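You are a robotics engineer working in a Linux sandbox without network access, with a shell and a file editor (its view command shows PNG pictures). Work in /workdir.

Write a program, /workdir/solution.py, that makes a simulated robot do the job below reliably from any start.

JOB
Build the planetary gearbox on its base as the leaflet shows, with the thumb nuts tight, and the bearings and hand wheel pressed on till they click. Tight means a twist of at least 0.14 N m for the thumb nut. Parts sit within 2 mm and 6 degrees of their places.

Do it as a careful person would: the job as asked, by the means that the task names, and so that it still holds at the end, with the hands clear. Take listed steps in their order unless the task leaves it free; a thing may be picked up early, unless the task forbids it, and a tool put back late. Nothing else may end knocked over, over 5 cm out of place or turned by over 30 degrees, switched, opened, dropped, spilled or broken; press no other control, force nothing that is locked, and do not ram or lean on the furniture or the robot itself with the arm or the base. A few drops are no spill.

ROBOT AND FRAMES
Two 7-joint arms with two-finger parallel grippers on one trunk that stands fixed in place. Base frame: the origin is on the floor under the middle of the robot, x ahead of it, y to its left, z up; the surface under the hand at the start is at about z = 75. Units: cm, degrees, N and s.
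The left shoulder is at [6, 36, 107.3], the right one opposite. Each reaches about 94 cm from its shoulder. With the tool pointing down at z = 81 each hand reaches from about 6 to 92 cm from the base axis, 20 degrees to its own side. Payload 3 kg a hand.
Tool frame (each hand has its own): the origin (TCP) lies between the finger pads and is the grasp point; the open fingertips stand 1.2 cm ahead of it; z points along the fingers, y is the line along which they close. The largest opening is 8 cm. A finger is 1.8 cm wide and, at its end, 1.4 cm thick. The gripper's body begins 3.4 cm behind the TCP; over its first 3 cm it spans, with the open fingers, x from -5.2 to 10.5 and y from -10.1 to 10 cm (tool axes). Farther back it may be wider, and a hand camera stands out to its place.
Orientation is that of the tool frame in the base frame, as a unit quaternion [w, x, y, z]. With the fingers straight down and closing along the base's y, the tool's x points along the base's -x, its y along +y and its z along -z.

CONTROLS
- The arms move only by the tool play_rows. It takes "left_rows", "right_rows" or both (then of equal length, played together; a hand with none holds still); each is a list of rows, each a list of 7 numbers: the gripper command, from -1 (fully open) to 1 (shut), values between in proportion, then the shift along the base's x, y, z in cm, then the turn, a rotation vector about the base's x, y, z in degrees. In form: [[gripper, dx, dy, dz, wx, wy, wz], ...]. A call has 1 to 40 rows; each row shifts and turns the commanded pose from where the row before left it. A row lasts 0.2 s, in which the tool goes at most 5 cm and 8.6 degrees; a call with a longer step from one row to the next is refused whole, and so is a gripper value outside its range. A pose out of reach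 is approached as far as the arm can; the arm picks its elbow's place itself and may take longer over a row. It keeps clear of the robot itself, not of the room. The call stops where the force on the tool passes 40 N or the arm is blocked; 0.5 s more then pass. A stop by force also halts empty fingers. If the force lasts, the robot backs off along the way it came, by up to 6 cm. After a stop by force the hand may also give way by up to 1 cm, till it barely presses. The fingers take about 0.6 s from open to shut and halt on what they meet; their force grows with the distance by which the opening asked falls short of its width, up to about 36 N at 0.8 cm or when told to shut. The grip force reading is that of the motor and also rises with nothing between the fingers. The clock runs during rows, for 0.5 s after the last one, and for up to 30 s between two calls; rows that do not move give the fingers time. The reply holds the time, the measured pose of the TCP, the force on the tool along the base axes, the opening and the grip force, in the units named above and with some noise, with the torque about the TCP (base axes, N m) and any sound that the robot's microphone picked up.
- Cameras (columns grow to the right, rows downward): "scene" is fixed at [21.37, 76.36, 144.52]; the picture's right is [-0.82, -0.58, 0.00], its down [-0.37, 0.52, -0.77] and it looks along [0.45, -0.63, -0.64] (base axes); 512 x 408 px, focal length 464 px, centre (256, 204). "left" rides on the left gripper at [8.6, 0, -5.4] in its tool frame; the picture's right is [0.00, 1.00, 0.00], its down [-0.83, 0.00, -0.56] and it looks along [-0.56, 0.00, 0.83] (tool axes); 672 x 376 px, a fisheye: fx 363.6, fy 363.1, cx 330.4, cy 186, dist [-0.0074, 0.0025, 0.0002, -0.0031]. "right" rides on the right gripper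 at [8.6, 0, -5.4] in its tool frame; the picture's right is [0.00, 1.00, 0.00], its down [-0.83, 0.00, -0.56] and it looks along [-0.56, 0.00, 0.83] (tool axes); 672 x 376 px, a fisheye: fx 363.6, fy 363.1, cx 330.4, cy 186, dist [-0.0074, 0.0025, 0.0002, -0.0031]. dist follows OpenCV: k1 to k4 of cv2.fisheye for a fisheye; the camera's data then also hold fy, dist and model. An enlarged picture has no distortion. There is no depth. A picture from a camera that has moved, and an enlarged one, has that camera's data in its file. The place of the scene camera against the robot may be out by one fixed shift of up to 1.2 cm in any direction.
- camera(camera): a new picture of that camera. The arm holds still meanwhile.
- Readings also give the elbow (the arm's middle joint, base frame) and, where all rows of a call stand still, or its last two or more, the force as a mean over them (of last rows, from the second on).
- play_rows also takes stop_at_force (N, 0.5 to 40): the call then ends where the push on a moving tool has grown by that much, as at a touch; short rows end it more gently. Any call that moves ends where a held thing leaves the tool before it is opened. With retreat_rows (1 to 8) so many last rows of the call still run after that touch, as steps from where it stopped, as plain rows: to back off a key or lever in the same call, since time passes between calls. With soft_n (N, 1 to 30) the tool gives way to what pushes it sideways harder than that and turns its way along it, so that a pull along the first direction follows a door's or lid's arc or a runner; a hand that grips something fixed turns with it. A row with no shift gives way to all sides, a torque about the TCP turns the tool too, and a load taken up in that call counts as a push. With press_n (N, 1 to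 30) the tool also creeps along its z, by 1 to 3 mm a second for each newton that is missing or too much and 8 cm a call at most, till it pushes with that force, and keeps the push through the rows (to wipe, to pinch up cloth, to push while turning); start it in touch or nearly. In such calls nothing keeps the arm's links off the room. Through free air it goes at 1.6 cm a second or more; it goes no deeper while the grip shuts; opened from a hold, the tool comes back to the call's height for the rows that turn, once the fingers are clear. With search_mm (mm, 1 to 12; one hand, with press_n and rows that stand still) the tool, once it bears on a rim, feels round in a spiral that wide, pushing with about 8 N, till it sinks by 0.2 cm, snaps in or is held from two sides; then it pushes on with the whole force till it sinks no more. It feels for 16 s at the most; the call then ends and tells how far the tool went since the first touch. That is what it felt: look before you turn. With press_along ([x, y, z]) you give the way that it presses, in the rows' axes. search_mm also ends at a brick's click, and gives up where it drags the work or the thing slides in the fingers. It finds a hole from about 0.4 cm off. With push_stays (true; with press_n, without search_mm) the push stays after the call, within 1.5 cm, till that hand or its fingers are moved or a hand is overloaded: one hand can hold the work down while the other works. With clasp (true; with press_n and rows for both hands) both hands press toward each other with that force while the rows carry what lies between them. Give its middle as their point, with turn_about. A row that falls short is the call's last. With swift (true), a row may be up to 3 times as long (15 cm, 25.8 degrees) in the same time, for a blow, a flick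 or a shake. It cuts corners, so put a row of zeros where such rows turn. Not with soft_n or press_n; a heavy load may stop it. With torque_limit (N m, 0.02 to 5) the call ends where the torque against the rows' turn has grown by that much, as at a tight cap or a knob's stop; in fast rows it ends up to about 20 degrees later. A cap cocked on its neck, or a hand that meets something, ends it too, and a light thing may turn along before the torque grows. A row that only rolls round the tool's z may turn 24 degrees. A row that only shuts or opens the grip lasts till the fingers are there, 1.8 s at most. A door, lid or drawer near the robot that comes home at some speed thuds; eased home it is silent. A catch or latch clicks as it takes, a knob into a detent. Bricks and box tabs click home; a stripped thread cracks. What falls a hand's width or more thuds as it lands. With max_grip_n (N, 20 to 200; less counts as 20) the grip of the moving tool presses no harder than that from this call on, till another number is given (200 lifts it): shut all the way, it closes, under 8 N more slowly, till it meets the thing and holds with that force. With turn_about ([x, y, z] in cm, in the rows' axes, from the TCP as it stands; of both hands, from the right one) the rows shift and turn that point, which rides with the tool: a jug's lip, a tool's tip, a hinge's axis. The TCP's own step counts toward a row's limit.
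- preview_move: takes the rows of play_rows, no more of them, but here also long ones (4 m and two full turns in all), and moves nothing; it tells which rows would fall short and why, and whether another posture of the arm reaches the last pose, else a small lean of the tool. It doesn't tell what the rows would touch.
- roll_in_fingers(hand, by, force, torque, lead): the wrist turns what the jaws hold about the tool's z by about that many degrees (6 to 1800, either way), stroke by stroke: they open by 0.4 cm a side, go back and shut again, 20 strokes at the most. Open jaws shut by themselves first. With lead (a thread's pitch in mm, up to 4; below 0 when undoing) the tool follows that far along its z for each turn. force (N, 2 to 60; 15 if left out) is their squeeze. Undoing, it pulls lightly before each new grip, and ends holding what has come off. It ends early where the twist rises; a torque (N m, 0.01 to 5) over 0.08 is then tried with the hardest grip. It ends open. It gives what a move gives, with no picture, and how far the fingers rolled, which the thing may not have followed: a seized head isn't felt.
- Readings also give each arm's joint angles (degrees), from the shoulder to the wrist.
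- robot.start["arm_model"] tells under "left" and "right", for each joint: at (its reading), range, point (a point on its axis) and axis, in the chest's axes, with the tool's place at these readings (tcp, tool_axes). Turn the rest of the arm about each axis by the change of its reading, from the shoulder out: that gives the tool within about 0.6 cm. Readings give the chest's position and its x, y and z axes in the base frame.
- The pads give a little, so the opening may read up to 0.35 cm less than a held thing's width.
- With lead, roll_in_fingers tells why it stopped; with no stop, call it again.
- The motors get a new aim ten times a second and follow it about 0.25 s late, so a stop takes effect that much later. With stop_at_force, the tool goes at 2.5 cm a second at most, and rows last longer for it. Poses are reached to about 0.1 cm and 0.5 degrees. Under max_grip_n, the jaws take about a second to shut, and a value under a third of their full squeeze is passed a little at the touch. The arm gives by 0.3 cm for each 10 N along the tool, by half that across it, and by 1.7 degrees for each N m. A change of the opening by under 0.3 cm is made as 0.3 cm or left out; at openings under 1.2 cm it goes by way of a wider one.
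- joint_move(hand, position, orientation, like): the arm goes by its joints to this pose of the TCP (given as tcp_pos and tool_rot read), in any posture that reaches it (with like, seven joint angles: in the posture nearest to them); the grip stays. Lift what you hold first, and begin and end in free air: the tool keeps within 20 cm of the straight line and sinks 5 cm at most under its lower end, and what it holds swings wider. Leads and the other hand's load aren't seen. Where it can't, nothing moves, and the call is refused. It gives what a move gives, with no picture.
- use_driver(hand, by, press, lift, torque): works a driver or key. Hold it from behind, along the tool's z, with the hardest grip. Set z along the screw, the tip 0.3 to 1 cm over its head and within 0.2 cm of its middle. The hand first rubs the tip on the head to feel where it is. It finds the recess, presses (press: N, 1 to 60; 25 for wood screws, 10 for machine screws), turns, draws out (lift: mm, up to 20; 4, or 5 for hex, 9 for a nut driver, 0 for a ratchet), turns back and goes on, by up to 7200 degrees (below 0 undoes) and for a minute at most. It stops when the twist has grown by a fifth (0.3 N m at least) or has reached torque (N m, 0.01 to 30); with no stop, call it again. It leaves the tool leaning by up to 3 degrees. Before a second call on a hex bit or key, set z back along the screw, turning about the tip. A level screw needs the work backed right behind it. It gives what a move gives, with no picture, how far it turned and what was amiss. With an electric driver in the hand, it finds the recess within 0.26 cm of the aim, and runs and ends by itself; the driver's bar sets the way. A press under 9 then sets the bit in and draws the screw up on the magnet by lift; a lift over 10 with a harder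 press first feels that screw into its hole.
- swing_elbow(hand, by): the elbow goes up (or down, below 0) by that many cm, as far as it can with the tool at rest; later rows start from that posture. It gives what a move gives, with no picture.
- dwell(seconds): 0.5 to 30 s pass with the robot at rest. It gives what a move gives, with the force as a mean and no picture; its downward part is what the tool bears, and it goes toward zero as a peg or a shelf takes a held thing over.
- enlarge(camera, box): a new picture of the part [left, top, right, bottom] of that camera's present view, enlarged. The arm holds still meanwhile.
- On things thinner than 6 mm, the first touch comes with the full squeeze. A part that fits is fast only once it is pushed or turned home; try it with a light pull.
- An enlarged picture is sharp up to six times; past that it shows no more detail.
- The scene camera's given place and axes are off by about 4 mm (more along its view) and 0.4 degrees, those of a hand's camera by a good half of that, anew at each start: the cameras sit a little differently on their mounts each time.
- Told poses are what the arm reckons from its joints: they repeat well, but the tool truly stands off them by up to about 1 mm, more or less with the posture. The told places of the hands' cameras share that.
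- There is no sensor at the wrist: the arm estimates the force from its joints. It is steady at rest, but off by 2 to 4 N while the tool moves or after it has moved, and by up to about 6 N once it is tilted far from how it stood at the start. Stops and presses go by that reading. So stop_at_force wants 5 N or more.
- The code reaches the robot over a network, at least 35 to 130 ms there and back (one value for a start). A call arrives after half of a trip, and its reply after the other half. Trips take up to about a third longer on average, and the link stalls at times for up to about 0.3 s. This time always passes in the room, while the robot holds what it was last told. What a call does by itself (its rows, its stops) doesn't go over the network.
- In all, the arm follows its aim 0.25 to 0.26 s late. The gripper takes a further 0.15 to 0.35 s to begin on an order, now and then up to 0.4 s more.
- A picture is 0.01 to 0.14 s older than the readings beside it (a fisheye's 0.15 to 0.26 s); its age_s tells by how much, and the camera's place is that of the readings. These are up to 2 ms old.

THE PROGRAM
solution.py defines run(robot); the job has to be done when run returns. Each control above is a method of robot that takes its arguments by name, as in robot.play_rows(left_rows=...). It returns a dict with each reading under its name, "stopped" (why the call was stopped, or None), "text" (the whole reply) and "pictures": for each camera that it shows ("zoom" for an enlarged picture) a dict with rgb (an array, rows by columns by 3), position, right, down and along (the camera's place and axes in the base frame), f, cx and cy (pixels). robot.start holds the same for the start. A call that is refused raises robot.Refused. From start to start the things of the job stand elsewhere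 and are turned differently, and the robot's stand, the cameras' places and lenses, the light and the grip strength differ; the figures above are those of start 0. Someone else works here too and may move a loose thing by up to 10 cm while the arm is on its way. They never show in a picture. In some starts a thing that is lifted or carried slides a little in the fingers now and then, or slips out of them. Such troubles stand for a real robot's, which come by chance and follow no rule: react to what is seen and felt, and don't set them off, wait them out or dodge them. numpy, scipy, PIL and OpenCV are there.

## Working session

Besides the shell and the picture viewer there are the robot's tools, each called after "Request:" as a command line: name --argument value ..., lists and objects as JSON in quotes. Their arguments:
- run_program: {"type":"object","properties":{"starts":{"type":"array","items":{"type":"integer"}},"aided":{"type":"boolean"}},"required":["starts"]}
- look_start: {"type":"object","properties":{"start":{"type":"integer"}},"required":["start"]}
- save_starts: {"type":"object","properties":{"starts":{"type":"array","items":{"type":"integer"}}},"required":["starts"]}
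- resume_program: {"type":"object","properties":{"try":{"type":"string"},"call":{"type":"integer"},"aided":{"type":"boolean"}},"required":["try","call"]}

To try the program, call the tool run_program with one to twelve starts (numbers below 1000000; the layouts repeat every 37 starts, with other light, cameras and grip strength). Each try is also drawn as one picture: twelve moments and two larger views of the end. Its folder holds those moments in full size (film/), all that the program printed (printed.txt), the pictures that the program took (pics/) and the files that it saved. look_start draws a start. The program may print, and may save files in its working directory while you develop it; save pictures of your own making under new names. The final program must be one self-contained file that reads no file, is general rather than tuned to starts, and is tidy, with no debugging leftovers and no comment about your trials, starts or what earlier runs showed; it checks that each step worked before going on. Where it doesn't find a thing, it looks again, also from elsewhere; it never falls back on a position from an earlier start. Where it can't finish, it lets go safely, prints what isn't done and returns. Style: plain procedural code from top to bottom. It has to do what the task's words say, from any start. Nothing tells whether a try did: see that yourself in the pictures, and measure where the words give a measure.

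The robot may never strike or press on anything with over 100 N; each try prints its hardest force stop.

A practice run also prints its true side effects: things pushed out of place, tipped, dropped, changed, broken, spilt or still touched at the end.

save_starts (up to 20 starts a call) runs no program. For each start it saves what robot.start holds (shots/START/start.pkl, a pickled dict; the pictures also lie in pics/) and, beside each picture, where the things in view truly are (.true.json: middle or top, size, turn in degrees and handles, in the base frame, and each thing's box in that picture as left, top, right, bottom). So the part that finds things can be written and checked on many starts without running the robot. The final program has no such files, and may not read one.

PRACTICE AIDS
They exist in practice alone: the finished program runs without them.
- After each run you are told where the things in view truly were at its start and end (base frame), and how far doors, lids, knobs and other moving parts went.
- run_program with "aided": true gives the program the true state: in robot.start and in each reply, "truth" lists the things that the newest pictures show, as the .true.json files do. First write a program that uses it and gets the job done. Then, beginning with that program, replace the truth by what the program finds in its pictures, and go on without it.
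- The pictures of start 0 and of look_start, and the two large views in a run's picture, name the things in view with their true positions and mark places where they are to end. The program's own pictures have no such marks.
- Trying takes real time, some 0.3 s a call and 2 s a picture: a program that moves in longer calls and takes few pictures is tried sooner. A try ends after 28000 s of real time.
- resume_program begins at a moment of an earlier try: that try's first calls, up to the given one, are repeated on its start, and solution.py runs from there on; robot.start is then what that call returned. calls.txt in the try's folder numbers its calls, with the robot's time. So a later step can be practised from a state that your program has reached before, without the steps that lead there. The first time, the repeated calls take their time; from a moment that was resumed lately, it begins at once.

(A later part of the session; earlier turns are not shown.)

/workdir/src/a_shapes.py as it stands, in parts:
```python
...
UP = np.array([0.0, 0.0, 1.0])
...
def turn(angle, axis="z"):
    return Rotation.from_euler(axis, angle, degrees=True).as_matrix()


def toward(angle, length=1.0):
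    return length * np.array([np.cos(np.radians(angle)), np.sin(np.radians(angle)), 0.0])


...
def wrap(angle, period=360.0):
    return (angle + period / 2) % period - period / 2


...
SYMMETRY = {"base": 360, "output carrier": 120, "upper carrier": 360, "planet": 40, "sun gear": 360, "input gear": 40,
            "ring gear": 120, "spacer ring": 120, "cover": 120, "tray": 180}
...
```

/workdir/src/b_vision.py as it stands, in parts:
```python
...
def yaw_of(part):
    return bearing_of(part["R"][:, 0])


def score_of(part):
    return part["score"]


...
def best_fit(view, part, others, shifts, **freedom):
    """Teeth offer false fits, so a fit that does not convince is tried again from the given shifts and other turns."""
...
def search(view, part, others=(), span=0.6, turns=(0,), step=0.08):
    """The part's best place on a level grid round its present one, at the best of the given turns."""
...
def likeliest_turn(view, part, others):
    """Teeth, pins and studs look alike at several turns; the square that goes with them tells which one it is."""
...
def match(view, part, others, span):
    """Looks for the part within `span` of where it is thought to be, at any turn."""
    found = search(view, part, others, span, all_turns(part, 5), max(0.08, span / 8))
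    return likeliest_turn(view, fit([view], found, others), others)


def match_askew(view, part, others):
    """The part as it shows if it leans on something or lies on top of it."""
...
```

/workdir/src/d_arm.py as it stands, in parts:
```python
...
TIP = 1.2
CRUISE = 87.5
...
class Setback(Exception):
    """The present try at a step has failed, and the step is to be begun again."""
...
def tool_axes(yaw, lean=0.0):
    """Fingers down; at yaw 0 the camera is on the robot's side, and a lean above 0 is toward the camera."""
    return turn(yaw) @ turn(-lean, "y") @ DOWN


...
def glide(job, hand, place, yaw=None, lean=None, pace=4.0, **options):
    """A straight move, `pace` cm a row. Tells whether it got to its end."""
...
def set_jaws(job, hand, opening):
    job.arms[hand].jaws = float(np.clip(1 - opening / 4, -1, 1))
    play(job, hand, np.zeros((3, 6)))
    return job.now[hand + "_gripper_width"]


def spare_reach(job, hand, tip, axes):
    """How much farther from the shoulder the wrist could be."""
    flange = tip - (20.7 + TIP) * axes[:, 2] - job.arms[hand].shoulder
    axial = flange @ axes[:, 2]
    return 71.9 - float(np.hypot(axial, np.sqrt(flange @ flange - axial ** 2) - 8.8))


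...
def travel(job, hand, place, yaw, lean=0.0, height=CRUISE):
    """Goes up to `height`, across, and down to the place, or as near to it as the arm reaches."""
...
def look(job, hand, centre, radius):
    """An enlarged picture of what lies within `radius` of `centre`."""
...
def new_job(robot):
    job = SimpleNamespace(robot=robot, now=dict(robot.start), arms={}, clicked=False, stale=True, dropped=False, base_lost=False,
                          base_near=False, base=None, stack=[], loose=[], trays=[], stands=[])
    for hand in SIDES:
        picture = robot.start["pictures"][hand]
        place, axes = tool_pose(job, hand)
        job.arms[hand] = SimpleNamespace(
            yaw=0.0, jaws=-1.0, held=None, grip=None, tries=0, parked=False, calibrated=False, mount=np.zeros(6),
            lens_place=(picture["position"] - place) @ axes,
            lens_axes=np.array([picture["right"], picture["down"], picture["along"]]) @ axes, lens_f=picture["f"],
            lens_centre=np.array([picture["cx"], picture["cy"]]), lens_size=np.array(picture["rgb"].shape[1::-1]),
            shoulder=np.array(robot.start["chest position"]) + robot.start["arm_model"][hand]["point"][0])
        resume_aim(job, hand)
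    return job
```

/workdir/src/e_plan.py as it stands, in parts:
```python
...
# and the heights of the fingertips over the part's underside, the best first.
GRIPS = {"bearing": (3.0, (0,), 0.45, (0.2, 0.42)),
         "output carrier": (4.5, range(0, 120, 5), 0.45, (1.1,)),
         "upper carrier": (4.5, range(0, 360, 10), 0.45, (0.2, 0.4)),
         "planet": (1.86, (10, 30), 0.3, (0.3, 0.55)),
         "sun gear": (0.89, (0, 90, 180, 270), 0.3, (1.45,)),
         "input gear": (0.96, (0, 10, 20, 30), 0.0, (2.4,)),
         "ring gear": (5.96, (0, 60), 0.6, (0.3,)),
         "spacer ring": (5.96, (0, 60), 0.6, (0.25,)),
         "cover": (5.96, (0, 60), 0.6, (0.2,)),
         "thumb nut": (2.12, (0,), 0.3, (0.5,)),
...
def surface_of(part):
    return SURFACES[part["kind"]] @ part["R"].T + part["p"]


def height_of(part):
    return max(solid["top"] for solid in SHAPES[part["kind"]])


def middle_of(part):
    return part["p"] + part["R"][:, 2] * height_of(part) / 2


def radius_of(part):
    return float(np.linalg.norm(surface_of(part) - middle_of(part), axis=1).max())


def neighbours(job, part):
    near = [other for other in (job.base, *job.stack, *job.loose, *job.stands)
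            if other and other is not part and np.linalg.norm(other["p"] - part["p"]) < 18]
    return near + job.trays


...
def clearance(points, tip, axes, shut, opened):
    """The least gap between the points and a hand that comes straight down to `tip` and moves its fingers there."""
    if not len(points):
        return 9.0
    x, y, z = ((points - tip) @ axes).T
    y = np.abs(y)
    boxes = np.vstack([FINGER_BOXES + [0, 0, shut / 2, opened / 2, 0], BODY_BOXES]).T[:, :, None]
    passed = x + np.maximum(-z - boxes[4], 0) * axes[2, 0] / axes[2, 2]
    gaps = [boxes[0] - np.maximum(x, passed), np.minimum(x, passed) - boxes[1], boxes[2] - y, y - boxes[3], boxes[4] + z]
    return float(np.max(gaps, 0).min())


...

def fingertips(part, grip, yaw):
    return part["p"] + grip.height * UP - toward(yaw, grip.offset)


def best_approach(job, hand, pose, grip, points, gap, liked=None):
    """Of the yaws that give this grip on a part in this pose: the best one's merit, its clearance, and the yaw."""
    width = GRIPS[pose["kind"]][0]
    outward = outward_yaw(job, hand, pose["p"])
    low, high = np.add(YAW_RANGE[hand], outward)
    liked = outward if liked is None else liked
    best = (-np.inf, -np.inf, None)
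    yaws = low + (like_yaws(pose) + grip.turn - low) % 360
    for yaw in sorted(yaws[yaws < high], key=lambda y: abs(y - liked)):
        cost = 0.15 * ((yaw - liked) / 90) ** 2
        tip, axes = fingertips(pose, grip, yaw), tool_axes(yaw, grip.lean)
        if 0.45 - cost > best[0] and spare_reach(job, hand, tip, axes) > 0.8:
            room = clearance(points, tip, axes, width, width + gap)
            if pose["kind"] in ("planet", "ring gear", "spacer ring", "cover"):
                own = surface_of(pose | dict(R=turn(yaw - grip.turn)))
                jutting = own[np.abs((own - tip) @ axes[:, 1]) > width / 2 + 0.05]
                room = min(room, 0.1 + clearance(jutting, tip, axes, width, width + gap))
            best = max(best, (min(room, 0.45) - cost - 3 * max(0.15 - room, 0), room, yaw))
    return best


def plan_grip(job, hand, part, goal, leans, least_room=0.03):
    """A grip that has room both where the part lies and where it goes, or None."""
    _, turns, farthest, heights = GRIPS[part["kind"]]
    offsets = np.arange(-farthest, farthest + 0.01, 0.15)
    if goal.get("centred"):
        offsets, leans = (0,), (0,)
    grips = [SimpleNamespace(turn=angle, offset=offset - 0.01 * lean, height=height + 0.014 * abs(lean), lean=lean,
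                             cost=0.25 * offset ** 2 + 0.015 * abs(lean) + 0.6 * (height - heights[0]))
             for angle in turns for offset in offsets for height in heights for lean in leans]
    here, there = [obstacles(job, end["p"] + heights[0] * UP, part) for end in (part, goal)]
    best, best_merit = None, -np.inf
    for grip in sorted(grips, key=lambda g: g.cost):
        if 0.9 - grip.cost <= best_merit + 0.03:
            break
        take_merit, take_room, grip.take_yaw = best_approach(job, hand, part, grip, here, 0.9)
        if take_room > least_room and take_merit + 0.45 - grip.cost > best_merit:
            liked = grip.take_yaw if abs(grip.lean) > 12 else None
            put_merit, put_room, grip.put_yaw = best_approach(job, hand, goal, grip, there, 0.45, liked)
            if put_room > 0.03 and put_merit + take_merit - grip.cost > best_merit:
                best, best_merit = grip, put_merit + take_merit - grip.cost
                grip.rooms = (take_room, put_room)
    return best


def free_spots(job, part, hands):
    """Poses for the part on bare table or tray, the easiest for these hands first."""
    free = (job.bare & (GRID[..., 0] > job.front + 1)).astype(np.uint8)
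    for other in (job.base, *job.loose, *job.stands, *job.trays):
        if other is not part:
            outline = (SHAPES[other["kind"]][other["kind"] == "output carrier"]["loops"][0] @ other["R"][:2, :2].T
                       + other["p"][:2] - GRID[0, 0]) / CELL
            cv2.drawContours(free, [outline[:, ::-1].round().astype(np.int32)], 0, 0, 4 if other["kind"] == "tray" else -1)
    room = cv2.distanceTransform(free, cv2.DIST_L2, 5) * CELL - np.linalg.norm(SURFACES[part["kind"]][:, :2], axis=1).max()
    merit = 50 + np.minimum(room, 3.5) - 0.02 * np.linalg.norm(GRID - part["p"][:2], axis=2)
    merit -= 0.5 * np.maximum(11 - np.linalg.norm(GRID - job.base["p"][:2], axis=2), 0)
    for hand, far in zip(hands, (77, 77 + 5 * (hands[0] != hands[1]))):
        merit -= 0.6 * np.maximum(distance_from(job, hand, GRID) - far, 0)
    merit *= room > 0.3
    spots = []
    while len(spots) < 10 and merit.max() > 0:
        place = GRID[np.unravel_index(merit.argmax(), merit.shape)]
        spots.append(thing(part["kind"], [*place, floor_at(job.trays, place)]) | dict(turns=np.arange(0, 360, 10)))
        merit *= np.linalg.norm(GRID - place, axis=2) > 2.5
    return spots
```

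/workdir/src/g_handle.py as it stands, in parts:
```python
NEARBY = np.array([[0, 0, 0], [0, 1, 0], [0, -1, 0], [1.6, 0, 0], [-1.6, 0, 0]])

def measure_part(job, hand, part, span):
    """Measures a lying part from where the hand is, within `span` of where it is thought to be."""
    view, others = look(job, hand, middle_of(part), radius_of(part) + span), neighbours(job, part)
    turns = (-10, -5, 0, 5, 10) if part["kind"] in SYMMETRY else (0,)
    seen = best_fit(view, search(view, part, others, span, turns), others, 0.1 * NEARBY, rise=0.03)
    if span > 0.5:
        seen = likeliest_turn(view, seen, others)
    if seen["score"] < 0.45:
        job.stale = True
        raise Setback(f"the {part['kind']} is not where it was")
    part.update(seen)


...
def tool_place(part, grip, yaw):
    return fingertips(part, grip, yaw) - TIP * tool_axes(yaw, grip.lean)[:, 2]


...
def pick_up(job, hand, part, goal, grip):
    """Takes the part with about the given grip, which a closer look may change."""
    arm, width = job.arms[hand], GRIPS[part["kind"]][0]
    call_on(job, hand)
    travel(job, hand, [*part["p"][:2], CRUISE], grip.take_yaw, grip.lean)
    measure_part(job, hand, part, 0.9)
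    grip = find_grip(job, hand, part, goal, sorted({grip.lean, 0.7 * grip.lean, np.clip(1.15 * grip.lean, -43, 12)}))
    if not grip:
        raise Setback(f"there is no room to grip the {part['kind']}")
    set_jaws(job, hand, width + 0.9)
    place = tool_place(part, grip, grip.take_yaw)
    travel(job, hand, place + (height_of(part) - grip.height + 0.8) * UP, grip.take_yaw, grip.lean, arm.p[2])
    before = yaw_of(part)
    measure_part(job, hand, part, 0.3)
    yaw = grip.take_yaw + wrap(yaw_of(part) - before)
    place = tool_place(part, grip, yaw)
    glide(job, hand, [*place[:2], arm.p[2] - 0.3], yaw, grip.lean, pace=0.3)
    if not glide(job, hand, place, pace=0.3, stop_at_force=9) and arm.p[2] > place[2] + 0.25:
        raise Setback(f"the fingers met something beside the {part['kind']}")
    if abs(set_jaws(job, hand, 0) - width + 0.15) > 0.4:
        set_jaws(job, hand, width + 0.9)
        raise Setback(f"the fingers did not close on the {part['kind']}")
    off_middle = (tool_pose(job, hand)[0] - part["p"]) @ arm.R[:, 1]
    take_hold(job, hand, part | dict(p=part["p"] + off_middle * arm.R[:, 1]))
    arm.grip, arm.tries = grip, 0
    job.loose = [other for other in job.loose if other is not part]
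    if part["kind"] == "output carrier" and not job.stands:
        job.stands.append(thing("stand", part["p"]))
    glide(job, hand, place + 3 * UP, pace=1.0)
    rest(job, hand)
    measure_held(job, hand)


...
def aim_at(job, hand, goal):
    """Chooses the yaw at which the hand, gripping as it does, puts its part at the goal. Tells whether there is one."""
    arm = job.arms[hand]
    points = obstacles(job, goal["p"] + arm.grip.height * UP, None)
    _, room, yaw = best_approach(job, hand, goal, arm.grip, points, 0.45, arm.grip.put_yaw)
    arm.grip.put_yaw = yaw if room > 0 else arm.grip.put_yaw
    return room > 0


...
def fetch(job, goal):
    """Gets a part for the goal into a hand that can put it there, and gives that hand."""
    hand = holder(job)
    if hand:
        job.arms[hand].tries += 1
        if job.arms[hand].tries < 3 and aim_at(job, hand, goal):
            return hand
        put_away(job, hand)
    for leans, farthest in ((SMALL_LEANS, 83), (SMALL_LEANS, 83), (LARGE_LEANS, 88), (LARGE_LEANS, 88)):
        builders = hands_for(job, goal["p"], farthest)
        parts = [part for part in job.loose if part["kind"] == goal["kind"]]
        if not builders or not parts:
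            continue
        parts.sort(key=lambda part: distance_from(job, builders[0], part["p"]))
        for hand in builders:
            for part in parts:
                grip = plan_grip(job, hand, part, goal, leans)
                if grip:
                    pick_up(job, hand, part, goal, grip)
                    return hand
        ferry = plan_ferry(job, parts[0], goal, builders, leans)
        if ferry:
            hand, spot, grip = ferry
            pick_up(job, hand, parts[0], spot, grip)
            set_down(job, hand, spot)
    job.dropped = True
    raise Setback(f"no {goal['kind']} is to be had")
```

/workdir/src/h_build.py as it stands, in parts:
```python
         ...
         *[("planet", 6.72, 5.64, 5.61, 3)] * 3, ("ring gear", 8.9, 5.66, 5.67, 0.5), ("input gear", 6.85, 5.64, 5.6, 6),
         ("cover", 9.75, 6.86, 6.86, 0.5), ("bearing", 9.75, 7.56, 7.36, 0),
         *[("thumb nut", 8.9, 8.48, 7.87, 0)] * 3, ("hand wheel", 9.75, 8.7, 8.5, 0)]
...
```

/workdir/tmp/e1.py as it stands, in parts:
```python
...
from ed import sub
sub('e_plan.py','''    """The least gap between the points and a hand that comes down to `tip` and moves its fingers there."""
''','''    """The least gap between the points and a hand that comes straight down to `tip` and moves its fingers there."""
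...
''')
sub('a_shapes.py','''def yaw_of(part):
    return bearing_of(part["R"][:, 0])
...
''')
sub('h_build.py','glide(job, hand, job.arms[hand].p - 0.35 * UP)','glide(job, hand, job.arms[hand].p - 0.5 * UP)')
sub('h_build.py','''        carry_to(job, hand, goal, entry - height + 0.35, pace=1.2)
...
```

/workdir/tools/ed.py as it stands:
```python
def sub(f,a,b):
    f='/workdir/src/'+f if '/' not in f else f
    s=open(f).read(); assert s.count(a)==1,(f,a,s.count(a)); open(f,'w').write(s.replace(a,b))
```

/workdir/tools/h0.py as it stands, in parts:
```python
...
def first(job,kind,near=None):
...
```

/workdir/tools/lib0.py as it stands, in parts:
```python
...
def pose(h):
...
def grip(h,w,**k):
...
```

```bash
cd /workdir && cp -r src tmp/src_028 && python3 - <<'EOF'
exec(open('tools/ed.py').read())
# geometry of leaning parts
sub('a_shapes.py','''def score_of(part):''','''def slope_along(part, yaw):
    """How steeply the part's underside rises in that direction, in degrees."""
    return float(-np.degrees(np.arcsin(part["R"][:, 2] @ toward(yaw))))


def askew(part):
    return part["R"][2, 2] < np.cos(np.radians(3))


def score_of(part):''')
sub('e_plan.py','''    gaps = [boxes[0] - np.maximum(x, passed), np.minimum(x, passed) - boxes[1], boxes[2] - y, y - boxes[3], boxes[4] + z]
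''','''    # A light touch under the fingertips does no harm, so a small gap there is as good as a larger one elsewhere.
    under = (boxes[4] + z) * np.where(boxes[4], 1, 4)
    gaps = [boxes[0] - np.maximum(x, passed), np.minimum(x, passed) - boxes[1], boxes[2] - y, y - boxes[3], under]
''')
sub('e_plan.py','''def fingertips(part, grip, yaw):
    return part["p"] + grip.height * UP - toward(yaw, grip.offset)


def best_approach(job, hand, pose, grip, points, gap, liked=None):''','''def lean_on(part, grip, yaw):
    """The hand's lean for this grip: it follows a part that lies askew."""
    return grip.lean + slope_along(part, yaw)


def fingertips(part, grip, yaw):
    sag = GRIPS[part["kind"]][0] / 2 * abs(part["R"][:, 2] @ toward(yaw + 90))
    return part["p"] + tool_axes(yaw, slope_along(part, yaw)) @ [grip.offset, 0, -grip.height] - sag * UP


def best_approach(job, hand, pose, grip, points, gap, liked=None, spare=0.8):''')
sub('e_plan.py','''        cost = 0.15 * ((yaw - liked) / 90) ** 2
        tip, axes = fingertips(pose, grip, yaw), tool_axes(yaw, grip.lean)
        if 0.45 - cost > best[0] and spare_reach(job, hand, tip, axes) > 0.8:''','''        lean, cross_slope = lean_on(pose, grip, yaw), abs(slope_along(pose, yaw + 90))
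        cost = 0.15 * ((yaw - liked) / 90) ** 2 + 0.05 * cross_slope
        tip, axes = fingertips(pose, grip, yaw), tool_axes(yaw, lean)
        if 0.45 - cost > best[0] and -44 < lean < 14 and cross_slope < 15 and spare_reach(job, hand, tip, axes) > spare:''')
sub('e_plan.py','''own = surface_of(pose | dict(R=turn(yaw - grip.turn)))''','''own = surface_of(pose | dict(R=pose["R"] @ turn(yaw - grip.turn - yaw_of(pose))))''')
sub('e_plan.py','''    """A grip that has room both where the part lies and where it goes, or None."""
''','''    """A grip that has room both where the part lies and where it goes, or None. A part askew has to be laid flat first."""
    if askew(part) and not goal.get("free"):
        return None
''')
sub('e_plan.py','''dict(turns=np.arange(0, 360, 10)))''','''dict(turns=np.arange(0, 360, 10), free=True))''')
sub('e_plan.py','''GRIPS = {"bearing": (3.0, (0,), 0.45, (0.2, 0.42)),
         "output carrier": (4.5, range(0, 120, 5), 0.45, (1.1,)),
         "upper carrier": (4.5, range(0, 360, 10), 0.45, (0.2, 0.4)),''','''GRIPS = {"bearing": (3.0, (0,), 0.45, (0.1, 0.38)),
         "output carrier": (4.5, range(0, 120, 5), 0.45, (0.75, 1.1)),
         "upper carrier": (4.5, range(0, 360, 10), 0.45, (0.08, 0.4)),''')
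sub('e_plan.py','''         "ring gear": (5.96, (0, 60), 0.6, (0.3,)),
         "spacer ring": (5.96, (0, 60), 0.6, (0.25,)),
         "cover": (5.96, (0, 60), 0.6, (0.2,)),''','''         "ring gear": (5.96, (0, 60), 0.6, (0.12, 0.3)),
         "spacer ring": (5.96, (0, 60), 0.6, (0.08,)),
         "cover": (5.96, (0, 60), 0.6, (0.08,)),''')
sub('e_plan.py','''    _, turns, farthest, heights = GRIPS[part["kind"]]''','''    width, turns, farthest, heights = GRIPS[part["kind"]]''')
sub('e_plan.py','''0.6 * (height - heights[0]))''','''0.3 * width * (height - heights[0]))''')

sub('g_handle.py','''def measure_part(job, hand, part, span):
    """Measures a lying part from where the hand is, within `span` of where it is thought to be."""
    view, others = look(job, hand, middle_of(part), radius_of(part) + span), neighbours(job, part)
    turns = (-10, -5, 0, 5, 10) if part["kind"] in SYMMETRY else (0,)
    seen = best_fit(view, search(view, part, others, span, turns), others, 0.1 * NEARBY, rise=0.03)
    if span > 0.5:
        seen = likeliest_turn(view, seen, others)
    if seen["score"] < 0.45:
''','''def measure_part(job, hand, part, first):
    """Measures a lying part from where the hand is. The first look also doubts how it is turned and that it lies flat."""
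    view, others = look(job, hand, middle_of(part), radius_of(part) + (0.9 if first else 0.3)), neighbours(job, part)
    found = match(view, part, others, 0.9) if first else search(view, part, others, 0.3, (-5, 0, 5))
    seen = best_fit(view, found, others, 0.1 * NEARBY, **dict(rise=0.2, tilt=3) if askew(part) else dict(rise=0.03))
    if first:
        seen = likeliest_turn(view, seen, others)
    if first and seen["score"] < 0.7:
        leaning = match_askew(view, seen, others)
        seen = leaning if leaning["score"] > seen["score"] + 0.15 else seen
    if seen["score"] < 0.45:
''')
sub('g_handle.py','''    return fingertips(part, grip, yaw) - TIP * tool_axes(yaw, grip.lean)[:, 2]''','''    return fingertips(part, grip, yaw) - TIP * tool_axes(yaw, lean_on(part, grip, yaw))[:, 2]''')
sub('g_handle.py','''    travel(job, hand, [*part["p"][:2], CRUISE], grip.take_yaw, grip.lean)
    measure_part(job, hand, part, 0.9)''','''    travel(job, hand, [*part["p"][:2], CRUISE], grip.take_yaw, lean_on(part, grip, grip.take_yaw))
    measure_part(job, hand, part, True)''')
sub('g_handle.py','''        raise Setback(f"there is no room to grip the {part['kind']}")
    set_jaws(job, hand, width + 0.9)
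    place = tool_place(part, grip, grip.take_yaw)
    travel(job, hand, place + (height_of(part) - grip.height + 0.8) * UP, grip.take_yaw, grip.lean, arm.p[2])
    before = yaw_of(part)
    measure_part(job, hand, part, 0.3)
    yaw = grip.take_yaw + wrap(yaw_of(part) - before)
    place = tool_place(part, grip, yaw)
    glide(job, hand, [*place[:2], arm.p[2] - 0.3], yaw, grip.lean, pace=0.3)
''','''        raise Setback(f"the {part['kind']} does not lie as the grip needs it")
    set_jaws(job, hand, width + 0.9)
    yaw, before = grip.take_yaw, yaw_of(part)
    above = surface_of(part)[:, 2].max() + 0.8 - fingertips(part, grip, yaw)[2]
    travel(job, hand, tool_place(part, grip, yaw) + above * UP, yaw, lean_on(part, grip, yaw), arm.p[2])
    measure_part(job, hand, part, False)
    yaw += wrap(yaw_of(part) - before)
    place = tool_place(part, grip, yaw)
    glide(job, hand, [*place[:2], arm.p[2] - 0.3], yaw, lean_on(part, grip, yaw), pace=0.3)
''')
sub('g_handle.py','''    arm.grip, arm.tries = grip, 0
''','''    arm.grip, arm.tries_left = grip, 0 if askew(part) else 2
''')
sub('g_handle.py','''        job.arms[hand].tries += 1
        if job.arms[hand].tries < 3 and aim_at(job, hand, goal):
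''','''        job.arms[hand].tries_left -= 1
        if job.arms[hand].tries_left >= 0 and aim_at(job, hand, goal):
''')
sub('d_arm.py','tries=0,','tries_left=0,')
sub('g_handle.py','''points, 0.45, arm.grip.put_yaw)''','''points, 0.45, arm.grip.put_yaw, 0.4)''')
sub('h_build.py','''("bearing", 9.75, 7.56, 7.36, 0)''','''("bearing", 9.75, 7.88, 7.36, 0)''')
EOF
grep -n "output carrier" src/g_handle.py; grep -n -B12 "did not go in" runs/02[6-8]*/log.txt | cut -c1-200 | head -80
```

```text
72:    if part["kind"] == "output carrier" and not job.stands:
runs/028_start38/log.txt-220-  base base [73.51  3.79 74.93] yaw -3.8 tilt [ 0.1 -0. ] s 0.86 [ 0.01  0.01 -0.02] dbg_0573 
runs/028_start38/log.txt-221-  held ring gear [73.57  3.8  84.46] yaw -3.8 tilt [0.  0.2] s 0.93 moved [-0.02  0.    0.03] [-0.   0.1 -0. ] w 5.84 dbg_0574 
runs/028_start38/log.txt-222-  approach [ 9.000e-03 -2.000e-03  3.375e+00] F [ 1.8 -0.8 -0.2]
runs/028_start38/log.txt-223-    [584] >> stopped in row 22 (right hand): the force on the tool changed by as much as was asked; the commanded pose now lies on the row's li | 
runs/028_start38/log.txt-224-    [584] play: p [73.83  3.81 83.2 ] err [0.02 0.05 1.09] F [2.0, -1.8, 1.1] M [0.04, 0.22, 0.15] w 5.84 t 866.7
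runs/028_start38/log.txt-225-  held ring gear [73.53  3.79 81.69] yaw -3.9 tilt [0.4 0.6] s 0.90 moved [-0.   -0.03 -0.02] [0.1 0.  0. ] w 5.84 dbg_0586 
runs/028_start38/log.txt-226-    [588] wiggled: p [73.8   3.74 83.03] err [-0.01 -0.06  0.13] F [1.4, -2.0, 3.8] M [0.09, 0.2, 0.07] w 5.84 t 874.6
runs/028_start38/log.txt-227-  held ring gear [73.45  3.76 81.43] yaw -3.9 tilt [4.7 0.3] s 0.91 moved [ 0.07  0.01 -0.02] [-0.1  4.3 -0. ] w 5.84 dbg_0590 
runs/028_start38/log.txt-228-    [592] wiggled: p [73.82  3.76 82.92] err [-0.06 -0.02  0.3 ] F [-1.4, -1.3, 6.6] M [-0.11, 0.36, -0.04] w 5.84 t 884.4
runs/028_start38/log.txt-229-  held ring gear [73.45  3.76 81.43] yaw -3.9 tilt [4.8 0.3] s 0.89 moved [ 0.   -0.   -0.01] [ 0.1  0.  -0.1] w 5.84 dbg_0594 
runs/028_start38/log.txt-230-    [596] wiggled: p [73.86  3.81 82.92] err [-0.02  0.03  0.31] F [-3.6, -2.2, 8.4] M [-0.21, 0.19, -0.01] w 5.84 t 893.7
runs/028_start38/log.txt-231-  held ring gear [73.51  3.82 81.43] yaw -4.0 tilt [4.8 0.3] s 0.90 moved [-0.03 -0.02  0.03] [0.1 0.2 0.2] w 5.84 dbg_0598 
runs/028_start38/log.txt:232:Setback: the ring gear did not go in
--
runs/028_start49/log.txt-108-  base base [73.53 10.27 75.06] yaw -158.4 tilt [0. 0.] s 0.84 [-0.01  0.    0.02] dbg_0294 
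runs/028_start49/log.txt-109-  held ring gear [73.54 10.23 84.59] yaw 81.6 tilt [ 0.  -0.1] s 0.89 moved [ 0.04 -0.   -0.03] [-0.  0. -0.] w 5.83 dbg_0295 
runs/028_start49/log.txt-110-  approach [0.051 0.043 5.691] F [ 0.3 -1.8  1. ]
runs/028_start49/log.txt-111-    [305] >> stopped in row 35 (left hand): the force on the tool changed by as much as was asked; the commanded pose now lies on the row's lin | 
runs/028_start49/log.txt-112-    [305] play: p [74.1   9.97 80.96] err [0.03 0.01 1.07] F [0.3, -0.6, 1.7] M [0.17, 0.05, 0.2] w 5.83 t 492.9
runs/028_start49/log.txt-113-  held ring gear [73.57 10.27 79.45] yaw 81.7 tilt [ 0.  -0.3] s 0.89 moved [-0.01 -0.01  0.03] [-0.1 -0.  -0.1] w 5.83 dbg_0307 
runs/028_start49/log.txt-114-    [309] wiggled: p [74.09  9.99 80.85] err [0.03 0.02 0.2 ] F [-0.5, 1.3, 6.8] M [0.15, 0.19, 0.21] w 5.83 t 500.9
runs/028_start49/log.txt-115-  held ring gear [73.54 10.31 79.25] yaw 81.7 tilt [ 2.2 -3. ] s 0.86 moved [ 0.03 -0.   -0.  ] [-0.   3.1 -0.1] w 5.83 dbg_0311 
runs/028_start49/log.txt-116-    [313] wiggled: p [74.1   9.97 80.75] err [0.01 0.01 0.3 ] F [-1.2, 0.2, 7.4] M [0.19, 0.18, 0.17] w 5.83 t 510.5
runs/028_start49/log.txt-117-  held ring gear [73.54 10.28 79.26] yaw 81.7 tilt [ 2.7 -3.1] s 0.86 moved [-0.   -0.01 -0.03] [-0.1  0.6 -0. ] w 5.83 dbg_0315 
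runs/028_start49/log.txt-118-    [317] wiggled: p [74.1   9.89 80.72] err [ 0.01 -0.08  0.3 ] F [0.6, -0.7, 9.1] M [0.09, 0.22, 0.17] w 5.83 t 519.6
runs/028_start49/log.txt-119-  held ring gear [73.56 10.28 79.25] yaw 81.9 tilt [ 2.6 -3.6] s 0.88 moved [ 0.04  0.06 -0.  ] [-0.1  0.3 -0.2] w 5.83 dbg_0319 
runs/028_start49/log.txt:120:Setback: the ring gear did not go in
--
runs/028_start49/log.txt-260-      upp r 0.191 a 173.2 h 4.587 yaw 10.2 t 0.0 s 0.63 | pla r 1.487 a 8.7 h 5.605 yaw -11.4 t 0.0 s 0.73 | pla r 1.730 a 128.5 h 5.604 yaw -10.4 t 0.0 s 0.72 | pla r 1.5
runs/028_start49/log.txt-261-  held ring gear [73.52 10.52 84.5 ] yaw -2.8 tilt [-0.4  0. ] s 0.82 moved [0.02 0.05 0.62] [-0.1  0.4 -0.1] w 5.8 dbg_0665 SLID
runs/028_start49/log.txt-262-  base base [73.52 10.36 74.86] yaw -158.1 tilt [0. 0.] s 0.80 [ 0.04  0.03 -0.15] dbg_0669 
runs/028_start49/log.txt-263-  held ring gear [73.52 10.33 84.54] yaw -38.1 tilt [0. 0.] s 0.88 moved [-0.04 -0.03 -0.  ] [-0.2  0.   0. ] w 5.8 dbg_0670 
runs/028_start49/log.txt-264-  approach [-0.01   0.035  3.412] F [ 0.1 -0.1  2. ]
runs/028_start49/log.txt-265-  held ring gear [73.52 10.36 80.7 ] yaw -38.1 tilt [-0.1 -0. ] s 0.83 moved [ 0.02 -0.01 -0.02] [-0.  -0.2  0. ] w 5.8 dbg_0681 
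runs/028_start49/log.txt-266-    [683] wiggled: p [73.16 10.21 82.82] err [-0.01 -0.05  0.18] F [-1.8, 1.3, 8.3] M [-0.05, 0.21, 0.23] w 5.8 t 1040.9
runs/028_start49/log.txt-267-  held ring gear [73.52 10.32 80.7 ] yaw -38.1 tilt [-0.1  0. ] s 0.84 moved [-0.01  0.    0.01] [-0.   0.2 -0.1] w 5.8 dbg_0685 
runs/028_start49/log.txt-268-    [687] wiggled: p [73.16 10.21 82.8 ] err [-0.   -0.05  0.15] F [-2.9, 1.6, 6.3] M [-0.05, 0.21, 0.25] w 5.8 t 1048.2
runs/028_start49/log.txt-269-  held ring gear [73.51 10.31 80.69] yaw -38.1 tilt [-0.1  0. ] s 0.85 moved [ 0.02 -0.01 -0.01] [-0.   0.1  0.1] w 5.8 dbg_0689 
runs/028_start49/log.txt-270-    [691] wiggled: p [73.21 10.19 82.8 ] err [ 0.03 -0.08  0.16] F [0.2, -0.9, 5.6] M [0.07, 0.25, 0.2] w 5.8 t 1055.5
runs/028_start49/log.txt-271-  held ring gear [73.55 10.28 80.69] yaw -38.1 tilt [-0.1  0. ] s 0.87 moved [ 0.   -0.01  0.  ] [ 0.1 -0.2 -0. ] w 5.8 dbg_0693 
runs/028_start49/log.txt:272:Setback: the ring gear did not go in
--
runs/028_start49/log.txt-276-      upp r 0.094 a 147.0 h 4.586 yaw 5.3 t 0.0 s 0.76 | pla r 1.551 a 7.2 h 5.603 yaw -14.0 t 0.0 s 0.90 | pla r 1.682 a 127.4 h 5.601 yaw -12.8 t 0.0 s 0.95 | pla r 1.59
runs/028_start49/log.txt-277-  held ring gear [73.53 10.13 84.6 ] yaw -73.2 tilt [-0.2 -0.1] s 0.89 moved [-0.02 -0.01  0.01] [ 0.1 -0.2  0.1] w 5.8 dbg_0700 
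runs/028_start49/log.txt-278-  base base [73.54 10.32 74.86] yaw -158.2 tilt [0. 0.] s 0.85 [ 0.03  0.01 -0.14] dbg_0704 
runs/028_start49/log.txt-279-  held ring gear [73.46 10.36 84.56] yaw -38.2 tilt [-0.1  0.1] s 0.88 moved [ 0.03  0.01 -0.01] [-0.1  0.1 -0.1] w 5.8 dbg_0705 
runs/028_start49/log.txt-280-  approach [-2.000e-03  7.000e-03  3.444e+00] F [ 0.5 -0.6  1.2]
runs/028_start49/log.txt-281-  held ring gear [73.55 10.33 80.7 ] yaw -38.2 tilt [-0.1  0. ] s 0.85 moved [-0.03  0.02 -0.  ] [ 0.  -0.   0.1] w 5.8 dbg_0710 
runs/028_start49/log.txt-282-    [712] wiggled: p [73.18 10.19 82.8 ] err [ 0.   -0.02  0.17] F [-2.4, 0.3, 7.7] M [0.0, 0.18, 0.21] w 5.8 t 1085.8
runs/028_start49/log.txt-283-  held ring gear [73.55 10.33 80.7 ] yaw -38.3 tilt [-0.1 -0. ] s 0.85 moved [-0.01  0.01 -0.01] [-0.1  0.2 -0.1] w 5.8 dbg_0714 
runs/028_start49/log.txt-284-    [716] wiggled: p [73.18 10.17 82.8 ] err [ 0.   -0.03  0.18] F [-2.3, 0.7, 7.4] M [-0.1, 0.23, 0.28] w 5.8 t 1093.2
runs/028_start49/log.txt-285-  held ring gear [73.52 10.28 80.7 ] yaw -38.2 tilt [-0.1 -0. ] s 0.84 moved [ 0.03 -0.   -0.  ] [ 0.  -0.1  0.1] w 5.8 dbg_0718 
runs/028_start49/log.txt-286-    [720] wiggled: p [73.21 10.17 82.79] err [ 0.01 -0.04  0.17] F [-2.9, 0.6, 6.9] M [-0.02, 0.11, 0.08] w 5.8 t 1100.5
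runs/028_start49/log.txt-287-  held ring gear [73.58 10.26 80.69] yaw -38.1 tilt [0.  0.1] s 0.88 moved [-0.02 -0.04 -0.  ] [ 0.1 -0.  -0.1] w 5.8 dbg_0722 
runs/028_start49/log.txt:288:Setback: the ring gear did not go in
--
runs/028_start56/log.txt-141-      pla r 1.624 a 122.1 h 3.299 yaw -8.4 t 0.0 s 0.75 | pla r 1.642 a -117.2 h 3.322 yaw -9.6 t 0.0 s 0.84 | pla r 1.623 a 3.3 h 3.326 yaw -8.4 t 0.0 s 0.78 | sun r 0.06
runs/028_start56/log.txt-142-  held upper carrier [76.95 13.78 85.25] yaw -161.7 tilt [ 0.  -0.1] s 0.62 moved [0. 0. 0.] [0. 0. 0.] w 4.37 dbg_0370 
runs/028_start56/log.txt-143-  base base [76.89 13.96 74.96] yaw 13.1 tilt [0. 0.] s 0.78 [ 0.03 -0.03 -0.01] dbg_0374 
runs/028_start56/log.txt-144-  held upper carrier [76.85 14.   81.29] yaw -131.2 tilt [-0.1  0. ] s 0.62 moved [0. 0. 0.] [ 0. -0.  0.] w 4.37 dbg_0375 
runs/028_start56/log.txt-145-  approach [ 0.057 -0.026  1.278] F [-1.8  0.4  1.5]
runs/028_start56/log.txt-146-  held upper carrier [76.92 13.95 79.85] yaw -131.6 tilt [-0.1  0. ] s 0.62 moved [0. 0. 0.] [-0.  0. -0.] w 4.37 dbg_0386 
runs/028_start56/log.txt-147-    [388] wiggled: p [76.81 13.57 81.49] err [ 0.06 -0.03  0.27] F [0.5, -0.5, 6.3] M [-0.31, -0.11, 0.15] w 4.37 t 636.2
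runs/028_start56/log.txt-148-  held upper carrier [76.94 13.93 79.85] yaw -131.6 tilt [-0.2 -0.1] s 0.62 moved [0. 0. 0.] [-0.  0.  0.] w 4.37 dbg_0390 
runs/028_start56/log.txt-149-    [392] wiggled: p [76.85 13.53 81.51] err [ 0.1  -0.07  0.29] F [-1.7, 0.1, 5.5] M [-0.41, -0.49, 0.06] w 4.37 t 646.0
runs/028_start56/log.txt-150-  held upper carrier [77.   13.88 79.87] yaw -131.7 tilt [-0.6  0.2] s 0.62 moved [0. 0. 0.] [ 0. -0.  0.] w 4.37 dbg_0394 
runs/028_start56/log.txt-151-    [396] wiggled: p [76.82 13.54 81.51] err [ 0.07 -0.06  0.29] F [-0.6, 0.0, 4.3] M [-0.23, -0.46, -0.08] w 4.37 t 655.1
runs/028_start56/log.txt-152-  held upper carrier [76.96 13.9  79.86] yaw -131.6 tilt [-0.4 -0.1] s 0.62 moved [0. 0. 0.] [-0.  0.  0.] w 4.37 dbg_0398 
runs/028_start56/log.txt:153:Setback: the upper carrier did not go in
--
runs/028_start56/log.txt-228-      pla r 1.623 a 6.6 h 3.327 yaw -10.1 t 0.0 s 0.85 | sun r 0.062 a 163.8 h 3.344 yaw -133.7 t 0.0 s 1.00 | upp r 0.030 a 135.5 h 4.594 yaw -133.4 t 0.0 s 0.58
runs/028_start56/log.txt-229-  held planet [76.06 12.55 85.17] yaw -0.2 tilt [ 0.1 -0.1] s 0.91 moved [ 0.   -0.02  0.01] [-0.1  0.  -0.1] w 1.73 dbg_0595 
runs/028_start56/log.txt-230-  base base [76.91 13.98 75.02] yaw 13.1 tilt [0. 0.] s 0.84 [ 0.02 -0.01  0.03] dbg_0599 
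runs/028_start56/log.txt-231-  held planet [76.03 12.61 82.27] yaw -0.2 tilt [ 0.1 -0.1] s 0.90 moved [-0.01  0.02  0.  ] [0. 0. 0.] w 1.73 dbg_0600 
runs/028_start56/log.txt-232-  approach [-0.023 -0.013  1.301] F [-1.  -0.9 -0.6]
runs/028_start56/log.txt-233-  held planet [76.18 12.52 81.02] yaw 0.2 tilt [-0.2 -0.3] s 0.90 moved [ 0.01  0.   -0.01] [0.1 0.2 0.1] w 1.73 dbg_0605 
runs/028_start56/log.txt-234-    [607] wiggled: p [76.25 12.27 82.76] err [ 0.15 -0.08  0.31] F [-0.5, -0.8, 7.0] M [-0.08, -0.05, 0.11] w 1.73 t 995.4
runs/028_start56/log.txt-235-  held planet [76.2  12.55 81.03] yaw 0.2 tilt [-0.  -0.5] s 0.89 moved [ 0.04  0.   -0.01] [ 0.   0.1 -0. ] w 1.73 dbg_0609 
runs/028_start56/log.txt-236-    [611] wiggled: p [76.2  12.19 82.75] err [ 0.1  -0.13  0.3 ] F [-1.7, -0.3, 7.4] M [-0.16, -0.32, 0.2] w 1.73 t 1002.8
runs/028_start56/log.txt-237-  held planet [76.2  12.44 81.01] yaw 0.1 tilt [ 0.1 -0.3] s 0.88 moved [-0.05 -0.05  0.01] [-0.1 -0.1 -0.1] w 1.73 dbg_0613 Traceback (most recent call last):
  File "<stdin>", line 3, in <module>
  File "<string>", line 3, in sub
AssertionError: ('/workdir/src/a_shapes.py', 'def score_of(part):', 0)
```

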